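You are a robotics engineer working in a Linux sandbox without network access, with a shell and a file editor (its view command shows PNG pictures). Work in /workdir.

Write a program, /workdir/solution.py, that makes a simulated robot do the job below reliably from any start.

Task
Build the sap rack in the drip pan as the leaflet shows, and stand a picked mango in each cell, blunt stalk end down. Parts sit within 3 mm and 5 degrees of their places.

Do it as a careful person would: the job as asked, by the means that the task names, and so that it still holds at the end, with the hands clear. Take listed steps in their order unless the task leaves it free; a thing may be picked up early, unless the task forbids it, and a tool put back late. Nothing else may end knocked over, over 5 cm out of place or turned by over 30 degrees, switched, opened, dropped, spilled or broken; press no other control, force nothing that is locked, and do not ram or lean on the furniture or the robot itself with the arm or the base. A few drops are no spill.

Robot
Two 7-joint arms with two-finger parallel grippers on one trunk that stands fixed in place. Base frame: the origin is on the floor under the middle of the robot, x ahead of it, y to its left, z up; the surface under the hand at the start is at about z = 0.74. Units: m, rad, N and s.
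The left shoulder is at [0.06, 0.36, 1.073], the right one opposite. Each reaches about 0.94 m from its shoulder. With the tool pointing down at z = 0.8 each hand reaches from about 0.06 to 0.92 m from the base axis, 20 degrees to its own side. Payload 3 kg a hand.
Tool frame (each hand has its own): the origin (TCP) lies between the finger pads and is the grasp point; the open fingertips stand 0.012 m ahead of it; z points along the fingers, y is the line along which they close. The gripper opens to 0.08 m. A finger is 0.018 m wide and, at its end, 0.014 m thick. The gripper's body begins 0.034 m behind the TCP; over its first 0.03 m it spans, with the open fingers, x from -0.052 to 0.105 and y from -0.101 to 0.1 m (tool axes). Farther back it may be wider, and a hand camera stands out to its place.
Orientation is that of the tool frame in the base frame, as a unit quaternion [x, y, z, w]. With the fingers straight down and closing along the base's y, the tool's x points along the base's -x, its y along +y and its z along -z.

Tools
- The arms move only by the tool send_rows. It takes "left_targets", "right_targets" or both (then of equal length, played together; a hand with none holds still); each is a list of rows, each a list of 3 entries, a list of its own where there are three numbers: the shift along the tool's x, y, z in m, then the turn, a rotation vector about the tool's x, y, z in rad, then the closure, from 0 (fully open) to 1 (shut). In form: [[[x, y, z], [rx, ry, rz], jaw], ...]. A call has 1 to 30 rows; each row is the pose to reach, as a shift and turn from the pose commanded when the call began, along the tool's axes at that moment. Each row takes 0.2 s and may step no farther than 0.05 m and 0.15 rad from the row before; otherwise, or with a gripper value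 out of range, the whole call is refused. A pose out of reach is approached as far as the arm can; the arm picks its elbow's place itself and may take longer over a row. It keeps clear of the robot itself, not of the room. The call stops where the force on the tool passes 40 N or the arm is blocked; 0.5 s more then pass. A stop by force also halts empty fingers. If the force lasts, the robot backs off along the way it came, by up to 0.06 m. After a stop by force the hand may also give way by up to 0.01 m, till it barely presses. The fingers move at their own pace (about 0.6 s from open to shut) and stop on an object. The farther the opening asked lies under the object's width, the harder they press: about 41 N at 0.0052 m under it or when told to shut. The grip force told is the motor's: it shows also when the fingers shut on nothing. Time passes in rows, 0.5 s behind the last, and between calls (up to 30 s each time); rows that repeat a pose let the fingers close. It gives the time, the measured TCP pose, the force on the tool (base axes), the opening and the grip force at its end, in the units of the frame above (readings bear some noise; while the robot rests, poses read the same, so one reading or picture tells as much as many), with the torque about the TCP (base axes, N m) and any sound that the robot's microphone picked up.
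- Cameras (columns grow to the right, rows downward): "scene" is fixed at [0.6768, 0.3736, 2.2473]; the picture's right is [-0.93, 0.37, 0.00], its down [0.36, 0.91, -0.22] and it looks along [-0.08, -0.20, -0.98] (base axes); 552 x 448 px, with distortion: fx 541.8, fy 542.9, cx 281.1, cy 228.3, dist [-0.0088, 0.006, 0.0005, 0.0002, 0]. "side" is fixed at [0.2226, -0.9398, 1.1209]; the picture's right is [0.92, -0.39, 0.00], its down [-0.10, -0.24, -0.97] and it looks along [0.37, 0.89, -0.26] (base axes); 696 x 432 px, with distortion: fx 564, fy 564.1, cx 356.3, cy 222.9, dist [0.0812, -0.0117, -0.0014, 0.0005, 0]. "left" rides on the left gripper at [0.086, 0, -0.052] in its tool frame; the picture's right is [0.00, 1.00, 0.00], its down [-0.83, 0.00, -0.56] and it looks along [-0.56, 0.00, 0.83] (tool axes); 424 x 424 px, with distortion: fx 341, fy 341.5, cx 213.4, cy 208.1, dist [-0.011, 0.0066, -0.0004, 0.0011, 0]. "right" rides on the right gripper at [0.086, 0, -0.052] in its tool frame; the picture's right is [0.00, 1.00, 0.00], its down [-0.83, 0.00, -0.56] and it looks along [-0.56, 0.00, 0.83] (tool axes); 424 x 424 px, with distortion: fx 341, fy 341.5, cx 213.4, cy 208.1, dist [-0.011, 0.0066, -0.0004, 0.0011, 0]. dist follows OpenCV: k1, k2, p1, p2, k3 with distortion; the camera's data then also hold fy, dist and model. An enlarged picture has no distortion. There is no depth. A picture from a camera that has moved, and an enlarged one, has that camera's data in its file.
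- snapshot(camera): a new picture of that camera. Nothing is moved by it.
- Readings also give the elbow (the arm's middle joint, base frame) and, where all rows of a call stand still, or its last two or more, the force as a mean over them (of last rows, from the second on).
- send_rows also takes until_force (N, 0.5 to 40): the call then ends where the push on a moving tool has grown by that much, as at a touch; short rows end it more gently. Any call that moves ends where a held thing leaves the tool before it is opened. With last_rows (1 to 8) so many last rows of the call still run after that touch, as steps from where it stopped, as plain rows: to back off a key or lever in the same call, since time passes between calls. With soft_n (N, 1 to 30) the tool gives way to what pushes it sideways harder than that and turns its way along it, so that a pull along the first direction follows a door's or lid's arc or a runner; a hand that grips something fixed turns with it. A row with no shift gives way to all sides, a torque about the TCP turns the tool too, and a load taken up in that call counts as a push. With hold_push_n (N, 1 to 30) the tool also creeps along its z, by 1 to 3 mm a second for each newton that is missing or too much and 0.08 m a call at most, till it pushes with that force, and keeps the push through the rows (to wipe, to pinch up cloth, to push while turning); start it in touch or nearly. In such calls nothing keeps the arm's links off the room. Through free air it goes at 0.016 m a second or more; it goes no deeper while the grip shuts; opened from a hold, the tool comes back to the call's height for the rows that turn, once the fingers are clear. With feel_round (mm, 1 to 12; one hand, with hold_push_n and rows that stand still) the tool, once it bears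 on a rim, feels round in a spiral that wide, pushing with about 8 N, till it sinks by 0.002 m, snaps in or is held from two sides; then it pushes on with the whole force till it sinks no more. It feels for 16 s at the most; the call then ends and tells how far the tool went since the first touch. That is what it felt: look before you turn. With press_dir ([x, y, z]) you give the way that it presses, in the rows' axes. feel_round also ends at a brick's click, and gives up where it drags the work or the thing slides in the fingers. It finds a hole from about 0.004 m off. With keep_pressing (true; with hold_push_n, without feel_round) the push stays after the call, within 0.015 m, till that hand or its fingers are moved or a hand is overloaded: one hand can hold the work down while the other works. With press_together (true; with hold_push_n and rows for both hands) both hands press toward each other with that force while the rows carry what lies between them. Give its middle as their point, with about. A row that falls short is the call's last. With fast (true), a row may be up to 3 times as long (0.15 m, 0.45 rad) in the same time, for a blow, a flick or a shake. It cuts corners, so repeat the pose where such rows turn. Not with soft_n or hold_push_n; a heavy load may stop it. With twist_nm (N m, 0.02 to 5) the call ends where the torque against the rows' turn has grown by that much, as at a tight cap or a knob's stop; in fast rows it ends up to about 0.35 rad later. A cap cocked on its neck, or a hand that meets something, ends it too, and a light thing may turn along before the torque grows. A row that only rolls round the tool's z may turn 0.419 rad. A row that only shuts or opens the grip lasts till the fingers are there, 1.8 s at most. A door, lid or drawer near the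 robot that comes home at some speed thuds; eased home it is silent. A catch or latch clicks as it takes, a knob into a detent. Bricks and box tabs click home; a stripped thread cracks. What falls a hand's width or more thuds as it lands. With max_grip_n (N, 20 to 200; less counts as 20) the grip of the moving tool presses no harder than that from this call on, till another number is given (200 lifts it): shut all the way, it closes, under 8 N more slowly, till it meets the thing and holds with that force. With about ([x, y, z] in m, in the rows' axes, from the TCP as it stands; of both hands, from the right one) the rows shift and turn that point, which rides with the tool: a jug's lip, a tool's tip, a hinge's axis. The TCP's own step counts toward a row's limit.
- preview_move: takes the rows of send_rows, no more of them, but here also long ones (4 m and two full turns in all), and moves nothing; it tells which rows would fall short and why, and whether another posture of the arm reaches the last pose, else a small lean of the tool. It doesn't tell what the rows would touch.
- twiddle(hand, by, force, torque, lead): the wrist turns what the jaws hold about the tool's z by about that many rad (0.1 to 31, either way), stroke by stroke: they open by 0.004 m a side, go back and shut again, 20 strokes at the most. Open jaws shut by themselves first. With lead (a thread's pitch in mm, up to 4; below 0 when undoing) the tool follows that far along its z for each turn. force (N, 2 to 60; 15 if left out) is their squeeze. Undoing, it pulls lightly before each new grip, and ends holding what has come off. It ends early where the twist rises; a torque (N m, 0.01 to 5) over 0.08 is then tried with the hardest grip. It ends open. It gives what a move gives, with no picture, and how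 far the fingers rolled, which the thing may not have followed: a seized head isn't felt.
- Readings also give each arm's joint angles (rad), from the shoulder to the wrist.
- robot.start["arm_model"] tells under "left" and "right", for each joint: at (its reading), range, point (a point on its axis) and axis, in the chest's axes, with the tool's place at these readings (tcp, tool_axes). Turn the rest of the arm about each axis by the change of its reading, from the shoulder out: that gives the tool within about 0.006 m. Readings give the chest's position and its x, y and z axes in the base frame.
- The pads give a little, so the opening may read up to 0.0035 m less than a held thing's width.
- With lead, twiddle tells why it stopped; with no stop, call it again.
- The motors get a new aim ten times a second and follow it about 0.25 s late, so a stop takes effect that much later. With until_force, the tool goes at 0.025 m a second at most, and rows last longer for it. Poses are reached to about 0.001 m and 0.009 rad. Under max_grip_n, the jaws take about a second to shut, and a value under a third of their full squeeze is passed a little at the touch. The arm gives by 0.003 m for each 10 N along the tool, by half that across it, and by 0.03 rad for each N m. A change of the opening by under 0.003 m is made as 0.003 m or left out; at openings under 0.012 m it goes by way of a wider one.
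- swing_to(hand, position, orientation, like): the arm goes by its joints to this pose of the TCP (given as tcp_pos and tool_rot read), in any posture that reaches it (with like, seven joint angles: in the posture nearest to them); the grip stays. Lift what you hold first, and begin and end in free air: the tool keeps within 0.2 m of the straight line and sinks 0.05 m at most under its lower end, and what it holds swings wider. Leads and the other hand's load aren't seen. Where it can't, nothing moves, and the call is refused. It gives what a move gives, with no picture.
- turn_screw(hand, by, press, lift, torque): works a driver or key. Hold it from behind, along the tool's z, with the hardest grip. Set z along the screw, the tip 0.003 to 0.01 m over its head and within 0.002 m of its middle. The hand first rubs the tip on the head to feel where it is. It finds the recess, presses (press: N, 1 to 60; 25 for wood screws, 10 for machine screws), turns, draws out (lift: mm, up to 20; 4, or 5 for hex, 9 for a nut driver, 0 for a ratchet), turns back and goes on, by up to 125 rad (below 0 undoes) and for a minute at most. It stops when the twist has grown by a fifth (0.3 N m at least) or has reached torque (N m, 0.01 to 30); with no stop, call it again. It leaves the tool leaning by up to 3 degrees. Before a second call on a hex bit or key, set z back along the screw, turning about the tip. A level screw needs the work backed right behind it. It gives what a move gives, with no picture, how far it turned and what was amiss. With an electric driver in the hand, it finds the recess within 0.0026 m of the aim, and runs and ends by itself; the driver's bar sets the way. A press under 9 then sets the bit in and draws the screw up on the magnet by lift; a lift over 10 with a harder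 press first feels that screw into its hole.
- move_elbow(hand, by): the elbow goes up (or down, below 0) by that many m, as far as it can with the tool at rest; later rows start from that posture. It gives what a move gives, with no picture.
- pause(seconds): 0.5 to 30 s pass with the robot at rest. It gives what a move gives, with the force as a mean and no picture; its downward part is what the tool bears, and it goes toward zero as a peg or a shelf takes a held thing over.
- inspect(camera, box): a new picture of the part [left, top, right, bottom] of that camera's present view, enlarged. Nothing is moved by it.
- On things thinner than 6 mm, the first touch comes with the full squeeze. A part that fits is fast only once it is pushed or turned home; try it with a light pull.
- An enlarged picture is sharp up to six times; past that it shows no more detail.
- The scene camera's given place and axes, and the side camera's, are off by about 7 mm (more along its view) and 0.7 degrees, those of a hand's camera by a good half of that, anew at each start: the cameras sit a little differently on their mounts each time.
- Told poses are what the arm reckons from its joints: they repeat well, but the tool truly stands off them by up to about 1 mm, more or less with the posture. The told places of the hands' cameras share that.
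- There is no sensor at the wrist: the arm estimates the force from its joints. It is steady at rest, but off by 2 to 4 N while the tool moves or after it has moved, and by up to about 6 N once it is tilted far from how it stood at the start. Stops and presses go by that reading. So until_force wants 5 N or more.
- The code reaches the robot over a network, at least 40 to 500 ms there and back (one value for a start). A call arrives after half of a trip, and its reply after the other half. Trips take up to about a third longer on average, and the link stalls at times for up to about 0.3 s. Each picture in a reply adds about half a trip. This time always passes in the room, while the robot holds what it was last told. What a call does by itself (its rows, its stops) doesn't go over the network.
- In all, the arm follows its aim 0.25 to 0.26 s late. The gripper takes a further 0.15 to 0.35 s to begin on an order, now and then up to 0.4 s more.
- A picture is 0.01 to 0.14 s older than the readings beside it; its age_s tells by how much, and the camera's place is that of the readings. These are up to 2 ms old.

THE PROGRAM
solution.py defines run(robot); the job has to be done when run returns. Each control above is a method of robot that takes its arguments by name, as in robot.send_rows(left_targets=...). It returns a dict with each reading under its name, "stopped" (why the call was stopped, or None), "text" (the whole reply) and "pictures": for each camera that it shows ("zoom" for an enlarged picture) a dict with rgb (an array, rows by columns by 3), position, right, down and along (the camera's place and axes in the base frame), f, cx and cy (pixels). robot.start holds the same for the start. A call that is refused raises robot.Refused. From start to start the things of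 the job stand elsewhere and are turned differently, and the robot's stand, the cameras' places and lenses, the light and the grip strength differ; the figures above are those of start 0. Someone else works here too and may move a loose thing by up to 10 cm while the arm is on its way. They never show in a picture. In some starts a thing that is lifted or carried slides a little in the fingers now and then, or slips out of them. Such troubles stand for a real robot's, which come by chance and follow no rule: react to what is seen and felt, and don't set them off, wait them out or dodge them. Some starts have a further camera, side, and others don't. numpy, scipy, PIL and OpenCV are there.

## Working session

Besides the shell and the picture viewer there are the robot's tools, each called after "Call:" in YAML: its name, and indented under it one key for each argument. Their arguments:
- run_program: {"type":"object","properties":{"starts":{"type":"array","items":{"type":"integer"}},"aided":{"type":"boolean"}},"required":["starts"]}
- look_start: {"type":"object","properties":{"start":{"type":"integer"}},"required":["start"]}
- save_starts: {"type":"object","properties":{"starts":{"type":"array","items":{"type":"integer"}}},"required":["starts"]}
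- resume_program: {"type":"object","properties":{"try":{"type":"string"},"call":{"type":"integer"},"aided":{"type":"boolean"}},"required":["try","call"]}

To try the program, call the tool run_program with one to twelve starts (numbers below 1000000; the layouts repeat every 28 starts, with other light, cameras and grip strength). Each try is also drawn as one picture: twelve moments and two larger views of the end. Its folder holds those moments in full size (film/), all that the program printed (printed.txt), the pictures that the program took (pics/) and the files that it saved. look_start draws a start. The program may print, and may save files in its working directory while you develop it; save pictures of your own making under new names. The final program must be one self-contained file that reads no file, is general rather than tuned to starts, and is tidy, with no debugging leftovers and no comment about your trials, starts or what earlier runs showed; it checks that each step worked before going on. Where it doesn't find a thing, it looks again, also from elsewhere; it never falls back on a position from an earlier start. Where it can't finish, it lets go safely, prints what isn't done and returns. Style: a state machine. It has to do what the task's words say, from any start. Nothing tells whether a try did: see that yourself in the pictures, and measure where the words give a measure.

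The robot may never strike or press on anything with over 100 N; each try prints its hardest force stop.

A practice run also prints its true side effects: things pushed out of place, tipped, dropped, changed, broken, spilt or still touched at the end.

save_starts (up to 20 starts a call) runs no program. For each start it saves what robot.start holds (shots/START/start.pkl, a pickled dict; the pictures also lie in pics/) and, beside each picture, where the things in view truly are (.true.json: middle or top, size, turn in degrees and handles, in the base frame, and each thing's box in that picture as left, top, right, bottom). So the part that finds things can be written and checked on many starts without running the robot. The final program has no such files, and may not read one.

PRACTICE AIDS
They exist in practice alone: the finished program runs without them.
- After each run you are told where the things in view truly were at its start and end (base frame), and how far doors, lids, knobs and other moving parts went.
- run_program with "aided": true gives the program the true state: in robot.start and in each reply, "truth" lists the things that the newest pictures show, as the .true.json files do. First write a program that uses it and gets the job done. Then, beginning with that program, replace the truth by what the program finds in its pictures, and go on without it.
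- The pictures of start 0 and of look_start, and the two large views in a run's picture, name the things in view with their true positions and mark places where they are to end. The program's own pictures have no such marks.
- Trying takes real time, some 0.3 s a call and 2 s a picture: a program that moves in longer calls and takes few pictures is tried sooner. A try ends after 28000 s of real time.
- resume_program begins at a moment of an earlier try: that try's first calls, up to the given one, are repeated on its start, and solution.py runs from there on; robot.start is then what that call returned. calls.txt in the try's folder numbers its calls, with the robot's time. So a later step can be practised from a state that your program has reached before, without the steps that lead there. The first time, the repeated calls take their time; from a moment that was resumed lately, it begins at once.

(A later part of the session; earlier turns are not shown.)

```bash
cd /workdir && cat src/c_vision.py
```

```text
# ---------------------------------------------------------------- seeing

WOOD_CHROMA = np.array([0.18, -0.21])


def chroma(rgb):
    logs = np.log(rgb + 8)
    return logs[..., ::2] - logs[..., 1:2]


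def colour_cast(pictures):
    """How far a camera's colours are off, judged by the wood that fills most of its pictures."""
    values = np.concatenate([chroma(cv2.blur(p["rgb"].astype(np.float32), (3, 3))).reshape(-1, 2)
                             for p in pictures])
    warmth = values[:, 0] - values[:, 1]
    low, high = np.percentile(warmth, (45, 85))
    return np.median(values[(warmth > low) & (warmth < high)], axis=0) - WOOD_CHROMA


def lookup(image, pixels):
    """The image's values at an array of pixel places."""
    places = pixels.reshape(len(pixels), -1, 2).astype(np.float32)
    values = cv2.remap(image, places, None, cv2.INTER_LINEAR, borderMode=cv2.BORDER_REPLICATE)
    return values.reshape(pixels.shape[:-1] + image.shape[2:])


class View:
    """A picture of a hand's camera, with a map of the likelihood of each colour."""

    def __init__(self, picture, arm):
        self.arm, self.opening = arm, arm.opening
        self.told = self.tool = arm.pose
        self.hands = [(arm.pose, finger_shape(arm.opening)[1].blocks),
                      (arm.other.pose, finger_shape(arm.other.opening)[1].blocks),
                      (arm.other.pose, HAND_BLOCKS)]
        self.picture = picture
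        self.focal = picture["f"]
        self.centre = np.array([picture["cx"], picture["cy"]]) - 0.3
        self.rgb = cv2.GaussianBlur(picture["rgb"].astype(np.float32), (0, 0), 0.8)
        self.classify()

    def classify(self):
        red, blue = np.moveaxis(chroma(self.rgb) - self.arm.cast, -1, 0)
        warm, green, light = (red - blue) / 2, -(red + blue) / 2, self.rgb.mean(axis=2)
        grey = ramp(warm, 0.15, 0.09) * ramp(warm, -0.2, -0.12) * ramp(green, 0.14, 0.08)
        maps = dict(orange=ramp(warm, 0.32, 0.44), green=ramp(green, 0.08, 0.17),
                    blue=ramp(warm, -0.1, -0.26) * ramp(green, 0.16, 0.08),
                    grey=grey, steel=grey, pale=grey * ramp(light, 50, 70), dark=grey * ramp(light, 80, 55))
        self.maps = {name: values.astype(np.float32) for name, values in maps.items()}

    @property
    def camera(self):
        return self.tool @ self.arm.mount

    def place_of(self, body):
        """The body's pose at the time of this picture."""
        return self.tool @ body.frame if body.base is self.arm else body.pose

    def project(self, points):
        """Pixels and depths."""
        local = apply(inverse(self.camera), points)
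        depth = np.maximum(local[..., 2], 1e-3)
        return local[..., :2] / depth[..., None] * self.focal + self.centre, depth

    def holds(self, pixels):
        return ((pixels > 3) & (pixels < np.array(self.rgb.shape[1::-1]) - 4)).all(axis=-1)

    def screens(self, bodies):
        """The (pose, blocks) of all that can hide something in this picture."""
        found = list(self.hands)
        for body in bodies:
            found += [(self.place_of(body) @ local, shape.blocks)
                      for shape, local in body.kind.pieces if len(shape.blocks)]
        return found

    def hidden(self, points, screens):
        covered = np.zeros(len(points), bool)
        for frame, blocks in screens:
            back = inverse(frame)
            start = apply(back, points)
            way = apply(back, self.camera[:3, 3]) - start + 1e-9
            bounds = np.stack([blocks[..., 0].min(axis=0), blocks[..., 1].max(axis=0)], axis=-1)
            near = np.flatnonzero(rays_hit(start, way, bounds[None]) & ~covered)
            covered[near] = rays_hit(start[near], way[near], blocks)
        return covered

    def edges(self, shape, frame, screens):
        """Visible samples: points, pixels, outward normals, outline flags, weights, pixels per m."""
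        points, along, outward, outline = shape.facing(apply(inverse(frame), self.camera[:3, 3]))
        world = apply(frame, points)
        pixels, depth = self.project(world)
        along, outward = (self.project(apply(frame, points + 1e-4 * way))[0] - pixels
                          for way in (along, unit(outward)))
        scale = self.focal / depth
        weight = np.minimum(np.linalg.norm(along, axis=1) / (1e-4 * scale), 1)
        normal = unit(along[:, ::-1] * (1, -1))
        normal[(normal * outward).sum(axis=1) < 0] *= -1
        keep = self.holds(pixels) & (depth > 0.02) & (weight > 0.15)
        keep[keep] = ~self.hidden(world[keep], screens)
        return [a[keep] for a in (world, pixels, normal, outline, weight, scale)]

    def match(self, shape, frame, screens, reach):
        """Look across each visible sample, about `reach` far, for an edge of the shape's colour."""
        points, pixels, normal, outline, weight, scale = self.edges(shape, frame, screens)
        if not len(points):
            return None
        spread = np.maximum(reach * scale, 1.5)
        steps = span(min(1.5 * spread.max(), 60) + 3, 1.0)
        line = pixels[:, None] + steps[:, None] * normal[:, None]
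        sideways = normal[:, None, ::-1] * (1, -1)
        profile = sum(lookup(self.rgb, line + k * sideways) for k in (-1.5, 0, 1.5)) / 3
        colour = lookup(self.maps[shape.colour], line)
        if shape.colour == "steel":     # it mirrors the table at its rim, and differs only in hue
            profile = np.dstack([profile, 80 * colour])
        slope = np.linalg.norm(np.gradient(profile, axis=1), axis=2)
        inside, outside = np.roll(colour, 2, axis=1), np.roll(colour, -2, axis=1)
        evidence = np.where(outline[:, None], inside * (1 - 0.5 * outside), 0.7 * inside * outside)
        peak = (slope >= np.roll(slope, 1, 1)) & (slope > np.roll(slope, -1, 1)) & (slope > 2)
        peak[:, :2] = peak[:, -2:] = False
        merit = peak * slope / (slope + 10) * (0.1 + evidence)
        rows = np.arange(len(points))
        best = (merit * np.exp(-0.5 * (steps / spread[:, None]) ** 2)).argmax(axis=1)
        best = np.clip(best, 1, len(steps) - 2)
        before, at, after = (slope[rows, best + k] for k in (-1, 0, 1))
        fraction = 0.5 * (before - after) / np.minimum(before - 2 * at + after, -1e-6)
        miss = steps[best] + np.clip(fraction, -0.5, 0.5)
        tolerance = np.maximum(0.5 * reach * scale, 0.6)
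        good = peak[rows, best] & (evidence[rows, best] > 0.25) & (abs(miss) < 2 * tolerance)
        camera = inverse(self.camera)
        local = apply(camera, points)
        pull = np.c_[normal, -(normal * local[:, :2]).sum(axis=1) / local[:, 2]] * scale[:, None]
        return Match(points, pull @ camera[:3, :3], miss,
                     merit[rows, best] * np.sqrt(weight) / (1 + (miss / tolerance) ** 2) ** 2,
                     weight * outline, good)


def rays_hit(start, way, blocks):
    """Whether a block lies on the way from each start, leaving out its first bit."""
    enter = (blocks[None, :, :, 0] + 0.15 * MM - start[:, None]) / way[:, None]
    leave = (blocks[None, :, :, 1] - 0.15 * MM - start[:, None]) / way[:, None]
    first, last = np.minimum(enter, leave).max(axis=2), np.maximum(enter, leave).min(axis=2)
    return (np.minimum(last, 1) > np.maximum(first, 2.2 * MM / np.linalg.norm(way, axis=1)[:, None])).any(axis=1)


@dataclass
class Match:
    points: np.ndarray
    pull: np.ndarray        # pixels across the edge for each metre that a point moves
    miss: np.ndarray        # pixels from the sample to the edge found
    weight: np.ndarray
    outline: np.ndarray     # how much of the outline each sample stands for
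    confirmed: np.ndarray   # whether it lies on an edge of the right colour

    def slopes(self, frame):
        """How the samples move across their edges with a small motion in this frame."""
        pull = self.pull @ frame[:3, :3]
        return np.c_[pull, np.cross(apply(inverse(frame), self.points), pull)]


def leeway(x, y, z, roll, pitch, yaw):
    """Standard deviations of a pose along its own axes, from millimetres and degrees."""
    return np.array([x * MM, y * MM, z * MM, roll * DEG, pitch * DEG, yaw * DEG])


ON_TABLE = leeway(10, 10, 0.4, 0.1, 0.1, 5)
ARM_ERROR = leeway(0.2, 0.2, 0.2, 0.04, 0.04, 0.06)
OTHER_ARM_ERROR = leeway(1, 1, 1, 0.15, 0.15, 0.15)
MOUNT_ERROR = leeway(4, 4, 8, 0.5, 0.5, 0.5)
COARSE = (4, 3, 2, 1.2, 0.8, 0.6)
ROUGH = (15, 12, 9, 6) + COARSE
FINE = (1.5, 1, 0.7, 0.5)


def fit(free, views, scene, reaches=COARSE, calibrate=False):
    """Move the bodies in `free` (body: leeway) so that their edges lie on those in the views.

    With `calibrate`, the camera's mount is fitted too, with the fingers as a further target.
    Gives for each body the share of its visible outline that was confirmed, along its worst axis.
    """
    bodies, arm = list(free), views[0].arm
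    stations = [next(i for i, other in enumerate(views) if gap(other.told, view.told)[0] < MM)
                for view in views]
    sigma = np.concatenate([*free.values(), *[ARM_ERROR if view.arm is arm else OTHER_ARM_ERROR for view in views],
                            MOUNT_ERROR if calibrate else np.full(6, 1e-9)])
    state = np.zeros(len(sigma))
    for view in views:
        view.tool = view.told
    start, mount = [body.frame for body in bodies], arm.mount
    scene = list(scene) + [b for body in bodies for b in [body] + body.riders if b not in scene]
    for reach in reaches:
        normal, gradient = np.diag(sigma ** -2), -state / sigma ** 2
        seen, confirmed = np.zeros((2, len(bodies), 3))

        def add(match, *terms):
            slopes = np.zeros((len(match.miss), len(state)))
            for block, frame, sign in terms:
                slopes[:, 6 * block:6 * block + 6] = sign * match.slopes(frame)
            weighted = slopes.T * match.weight
            normal[:] += weighted @ slopes
            gradient[:] += weighted @ match.miss

        for view, station in zip(views, stations):
            screens, tool = view.screens(scene), view.tool
            lens = (len(bodies) + len(views), view.camera, -1)
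            for i, body in enumerate(bodies):
                place = view.place_of(body)
                terms = [(i, place, 1), lens]
                if body.base is not view.arm:
                    terms.append((len(bodies) + station, tool, -1))
                for shape, local in body.pieces(without=bodies):
                    match = view.match(shape, place @ local, screens, reach * MM)
                    if match:
                        add(match, *terms)
                        telling = match.outline[:, None] * unit(match.pull @ place[:3, :3]) ** 2
                        seen[i] += telling.sum(axis=0)
                        confirmed[i] += telling[match.confirmed].sum(axis=0)
            match = calibrate and view.match(finger_shape(view.opening)[0], tool, [], reach * MM / 3)
            if match:
                match.weight *= 0.2
                add(match, lens)
        state += np.linalg.solve(normal, gradient)
        blocks = state.reshape(-1, 6)
        for body, frame, step in zip(bodies, start, blocks):
            body.frame = frame @ from_vector(step)
        for view, station in zip(views, stations):
            view.tool = view.told @ from_vector(blocks[len(bodies) + station])
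        arm.mount = mount @ from_vector(blocks[-1])
    overall = confirmed.sum(axis=1) / np.maximum(seen.sum(axis=1), 15)
    return dict(zip(bodies, np.minimum(overall, ((confirmed + 3) / (seen + 3)).min(axis=1))))


def search(body, frames, shifts, views, scene, blur):
    """Put the body at the pose, out of `frames` moved by `shifts`, where its colours stand out most.

    Gives that contrast, from 0 to 1. The frames and shifts are in the base frame.
    """
    others = [other for other in scene if other is not body and other.base is not body]
    scores = np.zeros((len(frames), len(shifts)))
    counts = np.zeros(len(frames))
    for view in views:
        screens, softened = view.screens(others), {}
        for i, frame in enumerate(frames):
            own = [(frame @ local, shape.blocks) for shape, local in body.pieces() if len(shape.blocks)]
            for shape, local in body.pieces():
                points, _, normal, outline, weight, scale = view.edges(shape, frame @ local, screens + own)
                chosen = np.flatnonzero(outline)
                if not len(chosen):
                    continue
                stride = len(chosen) // 50 + 1
                chosen = chosen[::stride]
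                if shape.colour not in softened:
                    width = max(0.5 * blur * np.median(scale), 0.5)
                    softened[shape.colour] = cv2.GaussianBlur(view.maps[shape.colour], (0, 0), width)
                colour = softened[shape.colour]
                pixels = view.project(points[chosen] + shifts[:, None])[0]
                across = normal[chosen] * np.maximum(blur * scale[chosen], 1.5)[:, None]
                contrast = (lookup(colour, pixels - across) - lookup(colour, pixels + across))
                scores[i] += stride * (contrast * view.holds(pixels)) @ weight[chosen]
                counts[i] += stride * weight[chosen].sum()
    scores /= np.maximum(counts, 0.7 * counts.max() + 1)[:, None]
    i, j = np.unravel_index(scores.argmax(), scores.shape)
    body.pose = shift(*shifts[j]) @ frames[i]
    return scores[i, j]


def search_nearby(body, views, scene, distance, angle, step):
    """Search for the body slid over the table and turned about the vertical."""
    place = body.pose
    radius = np.linalg.norm(body.corners[:, :2] - place[:2, 3], axis=1).max()
    frames = [spun(place, a) for a in span(angle, 1.5 * step / min(radius, 0.2))]
    shifts = grid(span(distance, step), span(distance, step), [0])
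    return search(body, frames, shifts, views, scene, max(0.8 * step, 1.5 * MM))


class TableMap:
    """The views laid flat over the table, to find things by their footprints."""
    STEP = 3 * MM
    X, Y = np.arange(0.15, 1.15, STEP), np.arange(-0.7, 0.7, STEP)

    def __init__(self, views):
        self.views = views
        self.cells = np.stack(np.meshgrid(self.X, self.Y, [0.0]), axis=-1)[:, :, 0]

    def layer(self, colour, height):
        total, count = 0, 0
        for view in self.views:
            points = self.cells + (0, 0, TABLE + height)
            pixels, depth = view.project(points)
            inside = view.holds(pixels) & (depth > 0.05)
            inside[inside] = ~view.hidden(points[inside], view.screens([]))
            total, count = total + inside * lookup(view.maps[colour], pixels), count + inside
        return (total / np.maximum(count, 1)).astype(np.float32)

    def find(self, footprint, height, count, yaws, apart=0.04):
        """The best places (x, y, yaw) for a footprint: rectangles (colour, weight, x0, x1, y0, y1)."""
        colours = {row[0] for row in footprint}
        layers = {colour: self.layer(colour, height) for colour in colours}
        reach = np.hypot(*np.abs([row[2:] for row in footprint]).reshape(-1, 2, 2).max(axis=(0, 2)))
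        x, y = np.meshgrid(*[span(reach, self.STEP / MM)] * 2)
        scores = []
        for yaw in yaws:
            u, v = x * np.cos(yaw) + y * np.sin(yaw), y * np.cos(yaw) - x * np.sin(yaw)
            kernels = dict.fromkeys(colours, 0)
            for colour, weight, x0, x1, y0, y1 in footprint:
                inside = (u > x0) & (u < x1) & (v > y0) & (v < y1)
                kernels[colour] = kernels[colour] + weight * inside / inside.sum()
            scores.append(sum(cv2.filter2D(layers[colour], -1, kernel.astype(np.float32),
                                           borderType=cv2.BORDER_CONSTANT)
                              for colour, kernel in kernels.items()))
        best, which = np.max(scores, axis=0), np.argmax(scores, axis=0)
        places = []
        while len(places) < count and best.max() > 0.15:
            cell = np.unravel_index(best.argmax(), best.shape)
            places.append((*self.cells[cell][:2], yaws[which[cell]]))
            best[np.linalg.norm(self.cells - self.cells[cell], axis=-1) < apart] = 0
        return places


def island(colour, half_x, half_y, y=0, margin=14, weight=1.0):
    """A footprint: a patch of a colour with none of it round about."""
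    share = half_x * half_y / ((half_x + margin) * (half_y + margin))
    return [(colour, weight / (1 - share), -half_x, half_x, y - half_y, y + half_y),
            (colour, -weight / (1 - share), -half_x - margin, half_x + margin,
             y - half_y - margin, y + half_y + margin)]


FOOTPRINTS = {
    PAN: (island("grey", 165, 66) + [("dark", 0.25, x - 10, x + 10, -55, 55) for x in (-138, 138)]
          + [("dark", -0.5, -110, 110, -50, 50)], 12 * MM),
    STAND: ([row for y in (0, 42, 84) for row in island("orange", 52, 8, y, weight=1 / 3)]
            + [("pale", 0.3, -52, 52, -95, -35)], 30 * MM),
    REST: ([row for y in (21, 63) for row in island("blue", 152, 8, y, weight=0.5)]
           + [("grey", 0.2, -140, 140, y - 5, y + 5) for y in (-63, -21)], 26 * MM),
    LEAFLET: ([("pale", 1, -205, 205, 0, 45), ("pale", -0.6, -210, 210, -35, 0),
               ("pale", -0.2, -260, -215, 0, 30), ("pale", -0.2, 215, 260, 0, 30)], 0.0),
    MANGO: (island("green", 50, 23, margin=10), 25 * MM),
}
```

```bash
cd /workdir && cat src/d_arm.py
```

```text
# ---------------------------------------------------------------- arms

class Chain:
    """An arm's kinematics, for many postures at once."""
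    EASY = np.array([0, 0.2, 0, 2.0, 0, 0.9, -0.785])
    STRAIN = np.array([0.3, 0.3, 1.0, 0.1, 0.3, 0.1, 0.05])
    SEEDS = np.array([[swivel, 0.3, 0, 2.0, wrist, 0.9, roll] for roll in (-2.9, -0.8, 1.3)
                      for swivel, wrist in ((0, 0), (0.6, -1.2), (0.6, 1.2))])

    def __init__(self, model, chest):
        self.home = np.array(model["at"])
        self.low, self.high = np.array(model["range"]).T
        self.axes, self.points = unit(np.array(model["axis"])), np.array(model["point"]) + chest
        self.tool = pose(Rotation.from_matrix(np.array(model["tool_axes"]).T).as_matrix(),
                         np.array(model["tcp"]) + chest)

    def forward(self, joints):
        """Tool poses, and the joints' axes and places."""
        frames = np.tile(np.eye(4), (len(joints), 1, 1))
        axes, points = [], []
        for axis, point, angle in zip(self.axes, self.points, (joints - self.home).T):
            axes.append(frames[:, :3, :3] @ axis)
            points.append(frames[:, :3, :3] @ point + frames[:, :3, 3])
            skew, angle = np.cross(np.eye(3), axis), angle[:, None, None]
            frames[:, :3, :3] @= np.eye(3) + np.sin(angle) * skew + (1 - np.cos(angle)) * (skew @ skew)
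            frames[:, :3, 3] = points[-1] - frames[:, :3, :3] @ point
        return frames @ self.tool, np.stack(axes, axis=1), np.stack(points, axis=1)

    def follow(self, targets, joints, steps=12, ease=0.0):
        """Postures that reach the targets from those given, and their costs (inf: out of reach)."""
        for step in range(steps + 1):
            tools, axes, points = self.forward(joints)
            twist = Rotation.from_matrix(targets[:, :3, :3] @ tools[:, :3, :3].transpose(0, 2, 1))
            error = np.c_[targets[:, :3, 3] - tools[:, :3, 3], 0.3 * twist.as_rotvec()]
            if step == steps:
                break
            slopes = np.concatenate([np.cross(axes, tools[:, None, :3, 3] - points), 0.3 * axes], axis=2)
            drift = self.STRAIN * (self.EASY - joints) + 3 * (
                np.maximum(self.low + 0.4 - joints, 0) - np.maximum(joints - self.high + 0.4, 0))
            drift *= ease * (step < steps - 6)
            rest = error - (drift[:, None] @ slopes)[:, 0]
            change = drift + (slopes @ np.linalg.solve(
                slopes.transpose(0, 2, 1) @ slopes + 3e-4 * np.eye(6), rest[..., None]))[..., 0]
            change /= np.maximum(1, abs(change).max(axis=1, keepdims=True) / 0.4)
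            joints = np.clip(joints + change, self.low, self.high)
        room = np.minimum(joints - self.low, self.high - joints).min(axis=1)
        cost = ((self.STRAIN * (joints - self.EASY) ** 2).sum(axis=1)
                + 15 * np.maximum(0.35 - room, 0) + 8 * np.maximum(0.9 - joints[:, 3], 0))
        return joints, np.where((np.linalg.norm(error, axis=1) < MM) & (room > 0.08), cost, np.inf)

    def solve(self, targets):
        """The easiest posture for each target, and its cost."""
        count, rows = len(self.SEEDS), np.arange(len(targets))
        joints, cost = self.follow(np.repeat(targets, count, axis=0),
                                   np.tile(self.SEEDS, (len(targets), 1)), steps=30, ease=0.3)
        best = rows * count + cost.reshape(-1, count).argmin(axis=1)
        return joints[best], cost[best]


def hand_balls(opening, side):
    """Centres and radii of balls that fill the hand and the wrist, in the tool frame."""
    half = opening / MM / 2
    rows = [(0, y, z, 20.5) for y in np.linspace(-85, 85, 13) for z in (-53, -70, -88)]
    rows += [(x, y, -41, 7) for x in (-11, 11) for y in np.linspace(-91, 91, 15)]
    rows += [(-44, y, z, 10) for y in (-9, 9) for z in (-52, -72)]
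    rows += [(92, y, -63, 19.5) for y in (-3, 3)] + [(x, 0, 0.4 * x - 105, 7) for x in (35, 50, 65)]
    rows += [(0, 0, z, 46) for z in (-140, -175, -210, -245)]
    rows += [(-45, 45 * side, -130, 34), (-62, 62 * side, -125, 31),
             (0, -70 * side, -120, 18), (0, -95 * side, -105, 18)]
    for finger in (-1, 1):
        rows += [(x, finger * (half + 7.5), z, 7.5) for x in (-3.5, 3.5) for z in (4.5, -3)]
        rows += [(0, finger * (half + 14), -13, 9), (0, finger * (half + 18), -25, 9.5)]
    return np.array(rows) * MM


def distances(centres, radii, slabs, floor=TABLE):
    """For each set of balls, the least distance to the table and the slabs."""
    least = (centres[..., 2] - radii).min(axis=-1) - floor
    for frame, half, rounding in slabs:
        outside = abs(apply(inverse(frame), centres)) - half
        apart = np.linalg.norm(np.maximum(outside, 0), axis=-1) + np.minimum(outside.max(axis=-1), 0)
        least = np.minimum(least, (apart - radii).min(axis=-1) - rounding)
    return least


class Setback(Exception):
    """A step did not work out."""


class NoWay(Setback):
    """A move could not even begin."""


class Arm:
    """One arm with its gripper and camera. `link` holds the robot and its latest readings."""
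    MOUNT = shift(0.086, 0, -0.052) @ turn(y=-34.2 * DEG) @ turn(z=90 * DEG)
    WIDE = 0.08

    def __init__(self, link, name):
        self.link, self.name = link, name
        self.side = 1 if name == "left" else -1
        start = link.robot.start
        self.chain = Chain(start["arm_model"][name], np.array(start["chest position"]))
        self.shoulder = self.chain.points[1]
        self.lens = start["pictures"][name]
        self.mount, self.cast = self.MOUNT, np.zeros(2)
        self.closure = 0.0
        self.riders = []
        self.refused = []
        self.rest = self.chain.solve((shift(0.3, self.side * 0.58, TABLE + 0.44) @ POINT_DOWN)[None])[0][0]
        self.parked = self.bulk(self.rest)

    @property
    def other(self):
        return next(arm for arm in self.link.arms if arm is not self)

    def read(self, key):
        return np.array(self.link.readings[f"{self.name}_{key}"])

    @property
    def pose(self):
        return pose(Rotation.from_quat(self.read("tool_rot")).as_matrix(), self.read("tcp_pos"))

    @property
    def joints(self):
        return self.read("joint angles")

    @property
    def opening(self):
        return float(self.read("gripper_width"))

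    @property
    def squeeze(self):
        return float(self.read("grip_force"))

    def balls(self, joints, opening, load=()):
        """Centres and radii of balls that fill the arm and its load, for each posture."""
        tools, axes, points = self.chain.forward(joints)
        carried = np.concatenate([hand_balls(opening, self.side), np.reshape(load, (-1, 4))])
        centres = np.einsum("nij,kj->nki", tools[:, :3, :3], carried[:, :3]) + tools[:, None, :3, 3]
        elbow, wrist, hinge = points[:, 3], points[:, 5], axes[:, 5]
        links = [elbow + (wrist - elbow) * f for f in np.linspace(0, 0.8, 6)]
        links += [wrist - self.side * hinge * across - (wrist - elbow) * back
                  for across, back in ((0, 0), (0.07, 0), (0.07, 0.2), (0.05, 0.4))]
        radii = np.r_[carried[:, 3], [0.075] * 3 + [0.06] * 3, [0.058] * 4]
        return np.concatenate([centres, np.stack(links, axis=1)], axis=1), radii

    def bulk(self, joints):
        """Balls round the arm in a posture, wide enough for the robot to let the other arm near them."""
        (tool,), _, (points,) = self.chain.forward(joints[None])
        elbow, wrist = points[3], points[5]
        return [ball(*point / MM, radius) for point, radius in (
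            (self.shoulder, 205), (self.shoulder - 0.2 * UP, 150), (elbow, 150), ((elbow + wrist) / 2, 130),
            (wrist, 130), (apply(tool, (0, 0, -0.06)), 130))]

    def reluctance(self, postures):
        """A cost for postures like those that the robot has refused to take."""
        return sum(20 * (abs(postures - joints).max(axis=1) < 0.3) for joints in self.refused)

    def load(self):
        return [(*apply(body.frame, row[:3]), row[3]) for body in self.riders for row in body.kind.balls]

    def send(self, steps, **options):
        """Send shifts and turns as rows. Gives why they were stopped, or None."""
        rows = [[list(map(float, step[:3])), list(map(float, step[3:])), self.closure] for step in steps]
        return self.link.call("send_rows", **{f"{self.name}_targets": rows}, **options)["stopped"]

    def line(self, target, step=0.025, **options):
        """Move the tool straight to the target. Gives why it was stopped, or None."""
        while True:
            way = to_vector(inverse(self.pose) @ target)
            count = int(max(np.linalg.norm(way[:3]) / step, np.linalg.norm(way[3:]) / 0.1)) + 1
            stopped = self.send([way * i / count for i in range(1, min(count, 30) + 1)], **options)
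            if stopped or count <= 30:
                return stopped

    def glide(self, target, step=0.025, **options):
        """Move straight through free air. A first stop at a light touch may be noise in the force."""
        for _ in range(2 if options else 1):
            stopped = self.line(target, step, **options)
            if gap(self.pose, target)[0] < 3 * MM:
                return
        raise Setback(f"the {self.name} hand did not get to its goal: {stopped}")

    def settle(self, target):
        """Take up what is left of the way to a near target."""
        for _ in range(3):
            distance, angle = gap(self.pose, target)
            if distance < 0.35 * MM and angle < 0.2 * DEG:
                break
            self.glide(target, 0.01)

    def swing(self, joints):
        tool = self.chain.forward(joints[None])[0][0]
        reply = self.link.call("swing_to", hand=self.name, position=tool[:3, 3].tolist(),
                               orientation=Rotation.from_matrix(tool[:3, :3]).as_quat().tolist(),
                               like=joints.tolist())
        if reply["stopped"]:
            raise Setback(f"the {self.name} arm was stopped: {reply['stopped']}")

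    def set_opening(self, width, **options):
        self.closure = float(np.clip(1 - width / self.WIDE, 0, 1))
        self.send(np.zeros((2, 6)), **options)

    def close_gently(self, width):
        """Take a soft thing with about 10 N. The fingers close in one go: a bare touch can make them snatch."""
        asked = width - 5.8 * MM
        for _ in range(4):
            self.set_opening(asked, max_grip_n=20)
            if self.squeeze > 6.5:
                break
            asked -= max(10.5 - self.squeeze, 7) / 2.2 * MM

    def holds(self, kind):
        """Whether the fingers press on a thing as thick as this."""
        return self.squeeze > 1.5 and abs(self.opening - kind.thickness) < 0.2 * kind.thickness + 1.5 * MM

    def aim(self, rotation, point, distance):
        """The tool pose with this orientation whose camera sees the point clear of the fingers."""
        seen_at = apply(self.mount, unit(np.array([0, -0.1, 1])) * distance)
        return pose(rotation[:3, :3], point - rotation[:3, :3] @ seen_at)

    def look(self, points=None, margin=0.012):
        """A picture of the whole view, or enlarged on the points."""
        size = np.array(self.lens["rgb"].shape[1::-1])
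        low, high = np.zeros(2), size
        if points is not None:
            local = apply(inverse(self.pose @ self.mount), points)
            depth = np.maximum(local[:, 2:], 0.03)
            pixels = local[:, :2] / depth * self.lens["f"] + (self.lens["cx"], self.lens["cy"])
            border = margin * self.lens["f"] / depth
            low, high = np.clip((pixels - border).min(0), 0, size), np.clip((pixels + border).max(0), 0, size)
        half = max((high - low).max(), size.max() / 5) / 2
        middle = np.clip((low + high) / 2, half, size - half)
        box = [int(round(v)) for v in (*(middle - half), *(middle + half))]
        reply = self.link.call("inspect", camera=self.name, box=box)
        return View(next(iter(reply["pictures"].values())), self)


class Link:
    """The robot and its latest readings."""

    def __init__(self, robot):
        self.robot, self.readings = robot, robot.start
        self.arms = [Arm(self, "right"), Arm(self, "left")]

    def call(self, control, **arguments):
        try:
            reply = getattr(self.robot, control)(**arguments)
        except self.robot.Refused as refusal:
            raise NoWay(f"{control} was refused: {refusal}") from refusal
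        if "left_tcp_pos" in reply:
            self.readings = reply
        if "left the tool" in (reply.get("stopped") or ""):
            raise Setback("a thing has left the fingers")
        return reply
```

```bash
cd /workdir && cat src/e_room.py
```

```text
# ---------------------------------------------------------------- planning

HOVER = 0.13
AWKWARD = 7
NO_WAY = 50.0


@dataclass
class Grip:
    """The tool's pose in a thing's frame, how wide the thing is there, and the fingers' play round it."""
    frame: np.ndarray
    width: float
    play: float
    cost: float = 0.0


@dataclass
class Goal:
    """Where a thing is to go: a pose on a base (None: the table), and which seat of the rack that is."""
    base: Body
    frame: np.ndarray
    seat: int = None
    cost: float = 0.0

    @property
    def pose(self):
        return self.frame if self.base is None else self.base.pose @ self.frame


@dataclass
class Plan:
    """An arm takes a thing by a grip and brings it to a goal."""
    arm: Arm
    body: Body
    grip: Grip
    goal: Goal
    over_thing: np.ndarray      # the postures above the two ends
    over_goal: np.ndarray
    cost: float


def mango_grip(x, lean, flip, under, yaw=0, roll=0):
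    frame = (shift(x * MM) @ turn(z=5 * DEG) @ turn(x=under) @ turn(z=yaw * DEG) @ turn(x=roll * DEG)
             @ shift(z=0.3 * abs(roll) * MM) @ turn(y=-lean * DEG) @ POINT_DOWN @ turn(z=flip))
    skin = apply(inverse(frame), MANGO.pieces[0][0].points)
    between = skin[(abs(skin[:, ::2] - (0, MM)) < (9 * MM, 8 * MM)).all(axis=1), 1]
    return Grip(frame @ shift(y=(between.min() + between.max()) / 2), np.ptp(between), 12 * MM,
                abs(yaw) / 8 + abs(roll) / 6)


@cache
def grips(kind, slanted=False):
    """The ways to hold a sort of thing. Slanted grips only serve to move it aside."""
    halves = (0, np.pi)
    if kind is not MANGO:
        stances = [(0, 0), (0, 12), (0, 24)]
        if slanted:
            stances += [(x, lean) for x in (20, 44) for lean in (12, 24, 36, 48, 60)]
        return [Grip(shift(side * x * MM, 0, kind.grip_height) @ turn(y=side * lean * DEG) @ POINT_DOWN
                     @ turn(z=flip), kind.thickness, 10 * MM, min(lean / 8, 2 + lean / 24))
                for (x, lean), side, flip in product(stances, (-1, 1), halves) if lean or side > 0]
    if slanted:
        return [mango_grip(*way) for way in product(
            (0, -16), (-20, 0, 20, 38), halves, halves, (0, -12, 12, -24, 24), (0, -10, 10, -18, 18))]
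    stances = ((48, np.pi), (38, np.pi), (26, np.pi), (10, np.pi), (20, 0), (5, 0))
    return [replace(mango_grip(x, lean, flip, under), cost=cost)
            for (x, cost), (lean, flip), under in product(((-15, 0), (-19, 1.5)), stances, halves)]


class Room:
    """The things on the table, and the ways of the arms among them."""

    def __init__(self, arms, bodies=()):
        self.arms, self.bodies = arms, list(bodies)

    def all(self, kind):
        return [body for body in self.bodies if body.kind is kind]

    @property
    def pan(self):
        return self.all(PAN)[0]

    def forget(self, body):
        body.rebase(None)
        self.bodies.remove(body)

    def loose(self, kind):
        return [body for body in self.all(kind) if body.seat is None]

    def free_seats(self, kind):
        taken = [body.seat for body in self.all(kind)]
        return [seat for seat in range(len(kind.seats)) if seat not in taken]

    def seat_goals(self, kind, seats):
        turns = np.arange(0, 360, 15 if kind is MANGO else 180) * DEG
        return [Goal(self.pan, spun(kind.seats[seat], angle), seat) for seat in seats for angle in turns]

    def slabs(self, without=None, on=None):
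        """The bulk of what is on the table, or of an arm's load."""
        bodies = on.riders if on else [body for body in self.bodies if body.base not in self.arms]
        return [(body.pose @ frame, half, rounding) for body in bodies if body is not without
                for frame, half, rounding in body.kind.slabs]

    def rate(self, arm, tools, openings, slabs):
        """The cost of coming straight down to each tool pose (inf: no way), and the posture above it."""
        tools, shut = np.array(tools), hand_balls(0, arm.side)
        balls = shut + np.multiply.outer(openings, hand_balls(1, arm.side) - shut)
        centres = np.einsum("nij,nkj->nki", tools[:, :3, :3], balls[..., :3]) + tools[:, None, :3, 3]
        wrists = tools[:, :3, 3] - 0.21 * tools[:, :3, 2]
        usable = np.linalg.norm(wrists - arm.shoulder, axis=1) < 0.83
        room = np.full(len(tools), 0.02)
        for rise in (0, 0.012, 0.025, 0.04, 0.06):
            room[usable] = np.minimum(room[usable], distances(centres[usable] + rise * UP, shut[:, 3], slabs))
            usable &= room > 0.5 * MM
        costs, postures = np.full(len(tools), np.inf), np.zeros((len(tools), 7))
        if usable.any():
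            low, low_cost = arm.chain.solve(tools[usable])
            high, high_cost = arm.chain.follow(shift(z=HOVER) @ tools[usable], low)
            centres, radii = arm.balls(low, arm.WIDE)
            apart = np.min([distances(centres[:, len(shut):], radii[len(shut):], slabs),
                            distances(centres, radii, arm.other.parked, floor=0),
                            distances(*arm.balls(high, arm.WIDE), arm.other.parked)], axis=0)
            costs[usable] = (np.maximum(low_cost, high_cost) + arm.reluctance(high)
                             + 6 * ramp(room[usable], 6 * MM, 0) ** 2
                             + np.where(apart > 0.01, 4 * ramp(apart, 0.05, 0.01), np.inf))
            postures[usable] = high
        return costs, postures

    def plan(self, body, goals):
        """The easiest way to bring the thing to one of the goals, or None."""
        slabs, best = self.slabs(without=body), None
        held = isinstance(body.base, Arm)
        if held:
            ways = [Grip(inverse(body.frame), body.base.opening, 10 * MM)]
        else:
            ways = grips(body.kind, slanted=goals[0].seat is None)
        for arm in [body.base] if held else self.arms:
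            costs, over_thing = np.zeros(1), [None]
            if not held:
                costs, over_thing = self.rate(arm, [body.pose @ way.frame for way in ways],
                                              [way.width + way.play for way in ways], slabs)
            costs += [way.cost for way in ways]
            pairs = [(i, goal) for i in np.argsort(costs)[:16] if np.isfinite(costs[i]) for goal in goals]
            if not pairs:
                continue
            totals, over_goal = self.rate(arm, [goal.pose @ ways[i].frame for i, goal in pairs],
                                          [ways[i].width + 7 * MM for i, _ in pairs], slabs)
            totals += [costs[i] + goal.cost for i, goal in pairs]
            k = totals.argmin()
            if totals[k] < (best.cost if best else np.inf):
                i, goal = pairs[k]
                best = Plan(arm, body, ways[i], goal, over_thing[i], over_goal[k], totals[k])
        return best

    def seat_order(self, kind):
        """The free seats, those first that the arm would have to reach over the others for."""
        middle = np.median([body.pose[:3, 3] for body in self.loose(kind)], axis=0)
        shoulder = min((arm.shoulder for arm in self.arms), key=lambda p: np.linalg.norm(p - middle))
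        along = apply(inverse(self.pan.pose), shoulder)
        return sorted(self.free_seats(kind), key=lambda seat: kind.seats[seat][:2, 3] @ along[:2])

    def foreseen(self, kind, filled=()):
        """The room once the steps before this kind's are done and these of its seats are filled."""
        later = Room(self.arms, [b for b in self.bodies if b.kind not in LEAFLET_ORDER or b.seat is not None])
        for earlier in LEAFLET_ORDER[:LEAFLET_ORDER.index(kind)]:
            later.bodies += [Body(earlier, earlier.seats[seat], self.pan) for seat in self.free_seats(earlier)]
        later.bodies += [Body(kind, kind.seats[seat], self.pan) for seat in filled]
        return later

    def cost_to_seat(self, body, seats, filled=()):
        plan = self.foreseen(body.kind, filled).plan(body, self.seat_goals(body.kind, seats))
        return plan.cost if plan else NO_WAY

    def next_move(self, kind):
        """Plan to fill the next seat, with a thing that the later seats can do without."""
        loose = self.loose(kind)
        loose = [body for body in loose if body.base in self.arms + [self.pan]] or loose
        seats = self.seat_order(kind)
        plans = [self.plan(body, self.seat_goals(kind, seats[:1])) for body in loose]
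        if not any(plans):
            return next(filter(None, (self.detour(body, seats[:1]) for body in loose)), None)
        costs = [[plan.cost if plan else 10 * NO_WAY]
                 + [self.cost_to_seat(body, [seat], seats[:i]) for i, seat in enumerate(seats[:len(loose)]) if i]
                 for body, plan in zip(loose, plans)]
        return plans[linear_sum_assignment(np.transpose(costs))[1][0]]

    def spare_places(self, body):
        """The empty slots of its store or, for a mango, free spots on the table; the best come first."""
        if body.kind is not MANGO:
            store = next(b for b in self.bodies if body.kind in dict(STORES.get(b.kind, ())))
            return [Goal(store, spun(frame, angle)) for kind, frame in STORES[store.kind] for angle in (0, np.pi)
                    if (kind is ROD) == (body.kind is ROD)
                    and all(gap(frame, other.frame)[0] > PITCH / 2 for other in store.riders)]
        back = self.all(LEAFLET)[0].pose[0, 3]
        spots = grid(back - np.arange(0.16, 0.5, 0.08), self.pan.pose[1, 3] + span(0.48, 0.08), [TABLE + 0.05])
        room = distances(spots[:, None], 0, self.slabs(without=body), floor=0)
        merit = np.minimum(room, 0.14) - 0.1 * np.linalg.norm(spots - body.pose[:3, 3], axis=1)
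        return [Goal(None, lying_mango(x, y, np.arctan2(y - arm.shoulder[1], x), self.side_down(body)))
                for x, y, _ in spots[[i for i in np.argsort(-merit) if room[i] > 0.09][:15]] for arm in self.arms]

    @staticmethod
    def side_down(mango):
        """Whether the mango lies, or lay, on its other side."""
        return (mango.frame[2, 2] > 0) if isinstance(mango.base, Arm) else (mango.pose[2, 2] < 0)

    def detour(self, body, seats):
        """Plan to put a thing down at a place from where it can be brought to one of the seats."""
        best, least = None, NO_WAY
        for goal in self.spare_places(body):
            plan = self.plan(body, [goal])
            onward = plan and self.cost_to_seat(Body(body.kind, goal.pose), seats)
            if plan and plan.cost + onward < least:
                best, least = plan, plan.cost + onward
                if onward < AWKWARD / 2:
                    break
        return best

    def route(self, arm, posture):
        """The postures by which the arm gets to this one, over whatever stands in the way."""
        slabs, load = self.slabs() + self.slabs(on=arm.other), arm.load()

        def room(postures):
            return distances(*arm.balls(postures, arm.opening, load), slabs).min()

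        ends = np.array([arm.joints, posture])
        needed = min(0.03, room(ends) - 4 * MM)
        tools = arm.chain.forward(ends)[0]
        for rise, back in ((0, 0), (0.06, 0), (0.12, 0.04), (0.2, 0.1), (0.3, 0.2)):
            way = [ends[0], *arm.chain.follow(shift(-back, 0, rise) @ tools, ends)[0], ends[1]]
            legs = [(a, b) for a, b in zip(way, way[1:]) if abs(b - a).max() > 0.02]
            if all(room(np.linspace(a, b, 40)) > needed for a, b in legs):
                return [stop for a, b in legs for stop in np.linspace(a, b, int(abs(b - a).max() / 1.5) + 2)[1:]]
        raise NoWay(f"the {arm.name} arm has no clear way")

    def travel(self, arm, posture):
        try:
            for stop in self.route(arm, posture):
                arm.swing(stop)
        except Setback:
            arm.refused.append(posture)
            raise

    def visit(self, arm, tools, costs=0.0, obstacles=()):
        """Take the arm to the easiest of the tool poses. Gives whether any could be reached."""
        postures, strain = arm.chain.solve(np.array(tools))
        balls = arm.balls(postures, arm.opening, arm.load())
        room = np.minimum(distances(*balls, self.slabs() + self.slabs(on=arm.other)),
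                          distances(*balls, arm.other.bulk(arm.other.joints) + list(obstacles)))
        costs = (costs + strain + 0.2 * abs(postures - arm.joints).max(axis=1)
                 + np.where(room > 0.03, 2 * ramp(room, 0.08, 0.03), np.inf))
        for _ in range(3):
            best = (costs + arm.reluctance(postures)).argmin()
            if not np.isfinite(costs[best]):
                break
            try:
                self.travel(arm, postures[best])
                return True
            except NoWay:
                costs[best] = np.inf
        return False

    def watch(self, holder, point):
        """Bring the other camera to where it sees the holder's load from the side, down to this point."""
        arm, tools, costs = holder.other, [], []
        lowered = holder.chain.follow((shift(z=-HOVER) @ holder.pose)[None], holder.joints[None])[0][0]
        centres, radii = (part[..., len(hand_balls(0, 1)):, :] if part.ndim > 1 else part[len(hand_balls(0, 1)):]
                          for part in holder.balls(np.array([holder.joints, lowered]), holder.opening))
        for bearing, dip, roll in product(range(0, 360, 15), (15, 30, 45), range(0, 360, 90)):
            camera = turn(z=bearing * DEG) @ turn(x=-(90 + dip) * DEG) @ turn(z=roll * DEG)
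            squareness = abs(camera[:3, 2] @ holder.pose[:3, 1])
            tool = arm.aim(camera @ inverse(arm.mount), point + HOVER / 3 * UP, 0.38)
            sight = np.linspace(point + HOVER / 2 * UP, (tool @ arm.mount)[:3, 3], 8)
            if squareness > 0.45 and (np.linalg.norm(sight[:, None, None] - centres, axis=-1) > radii + 0.04).all():
                tools.append(tool)
                costs.append(8 * (1 - squareness))
        arm.set_opening(arm.WIDE)
        return bool(tools) and self.visit(arm, tools, np.array(costs), holder.bulk(lowered))

    def overlook(self, arm, body, distance):
        """Look down on a long thing so that it lies across the picture. Gives the view."""
        target = body.pose[:3, 3] + 0.06 * UP
        tools = [arm.aim(turn(z=heading(body.pose) + roll * DEG) @ POINT_DOWN, target, distance)
                 for roll in (-120, -90, -60, 60, 90, 120)]
        if not self.visit(arm, tools):
            raise Setback(f"the {arm.name} camera can't be brought over the {body.kind.name}")
        return arm.look()

    def park(self, arm):
        if gap(arm.pose, arm.chain.forward(arm.rest[None])[0][0])[0] > 0.01:
            self.travel(arm, arm.rest)
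```

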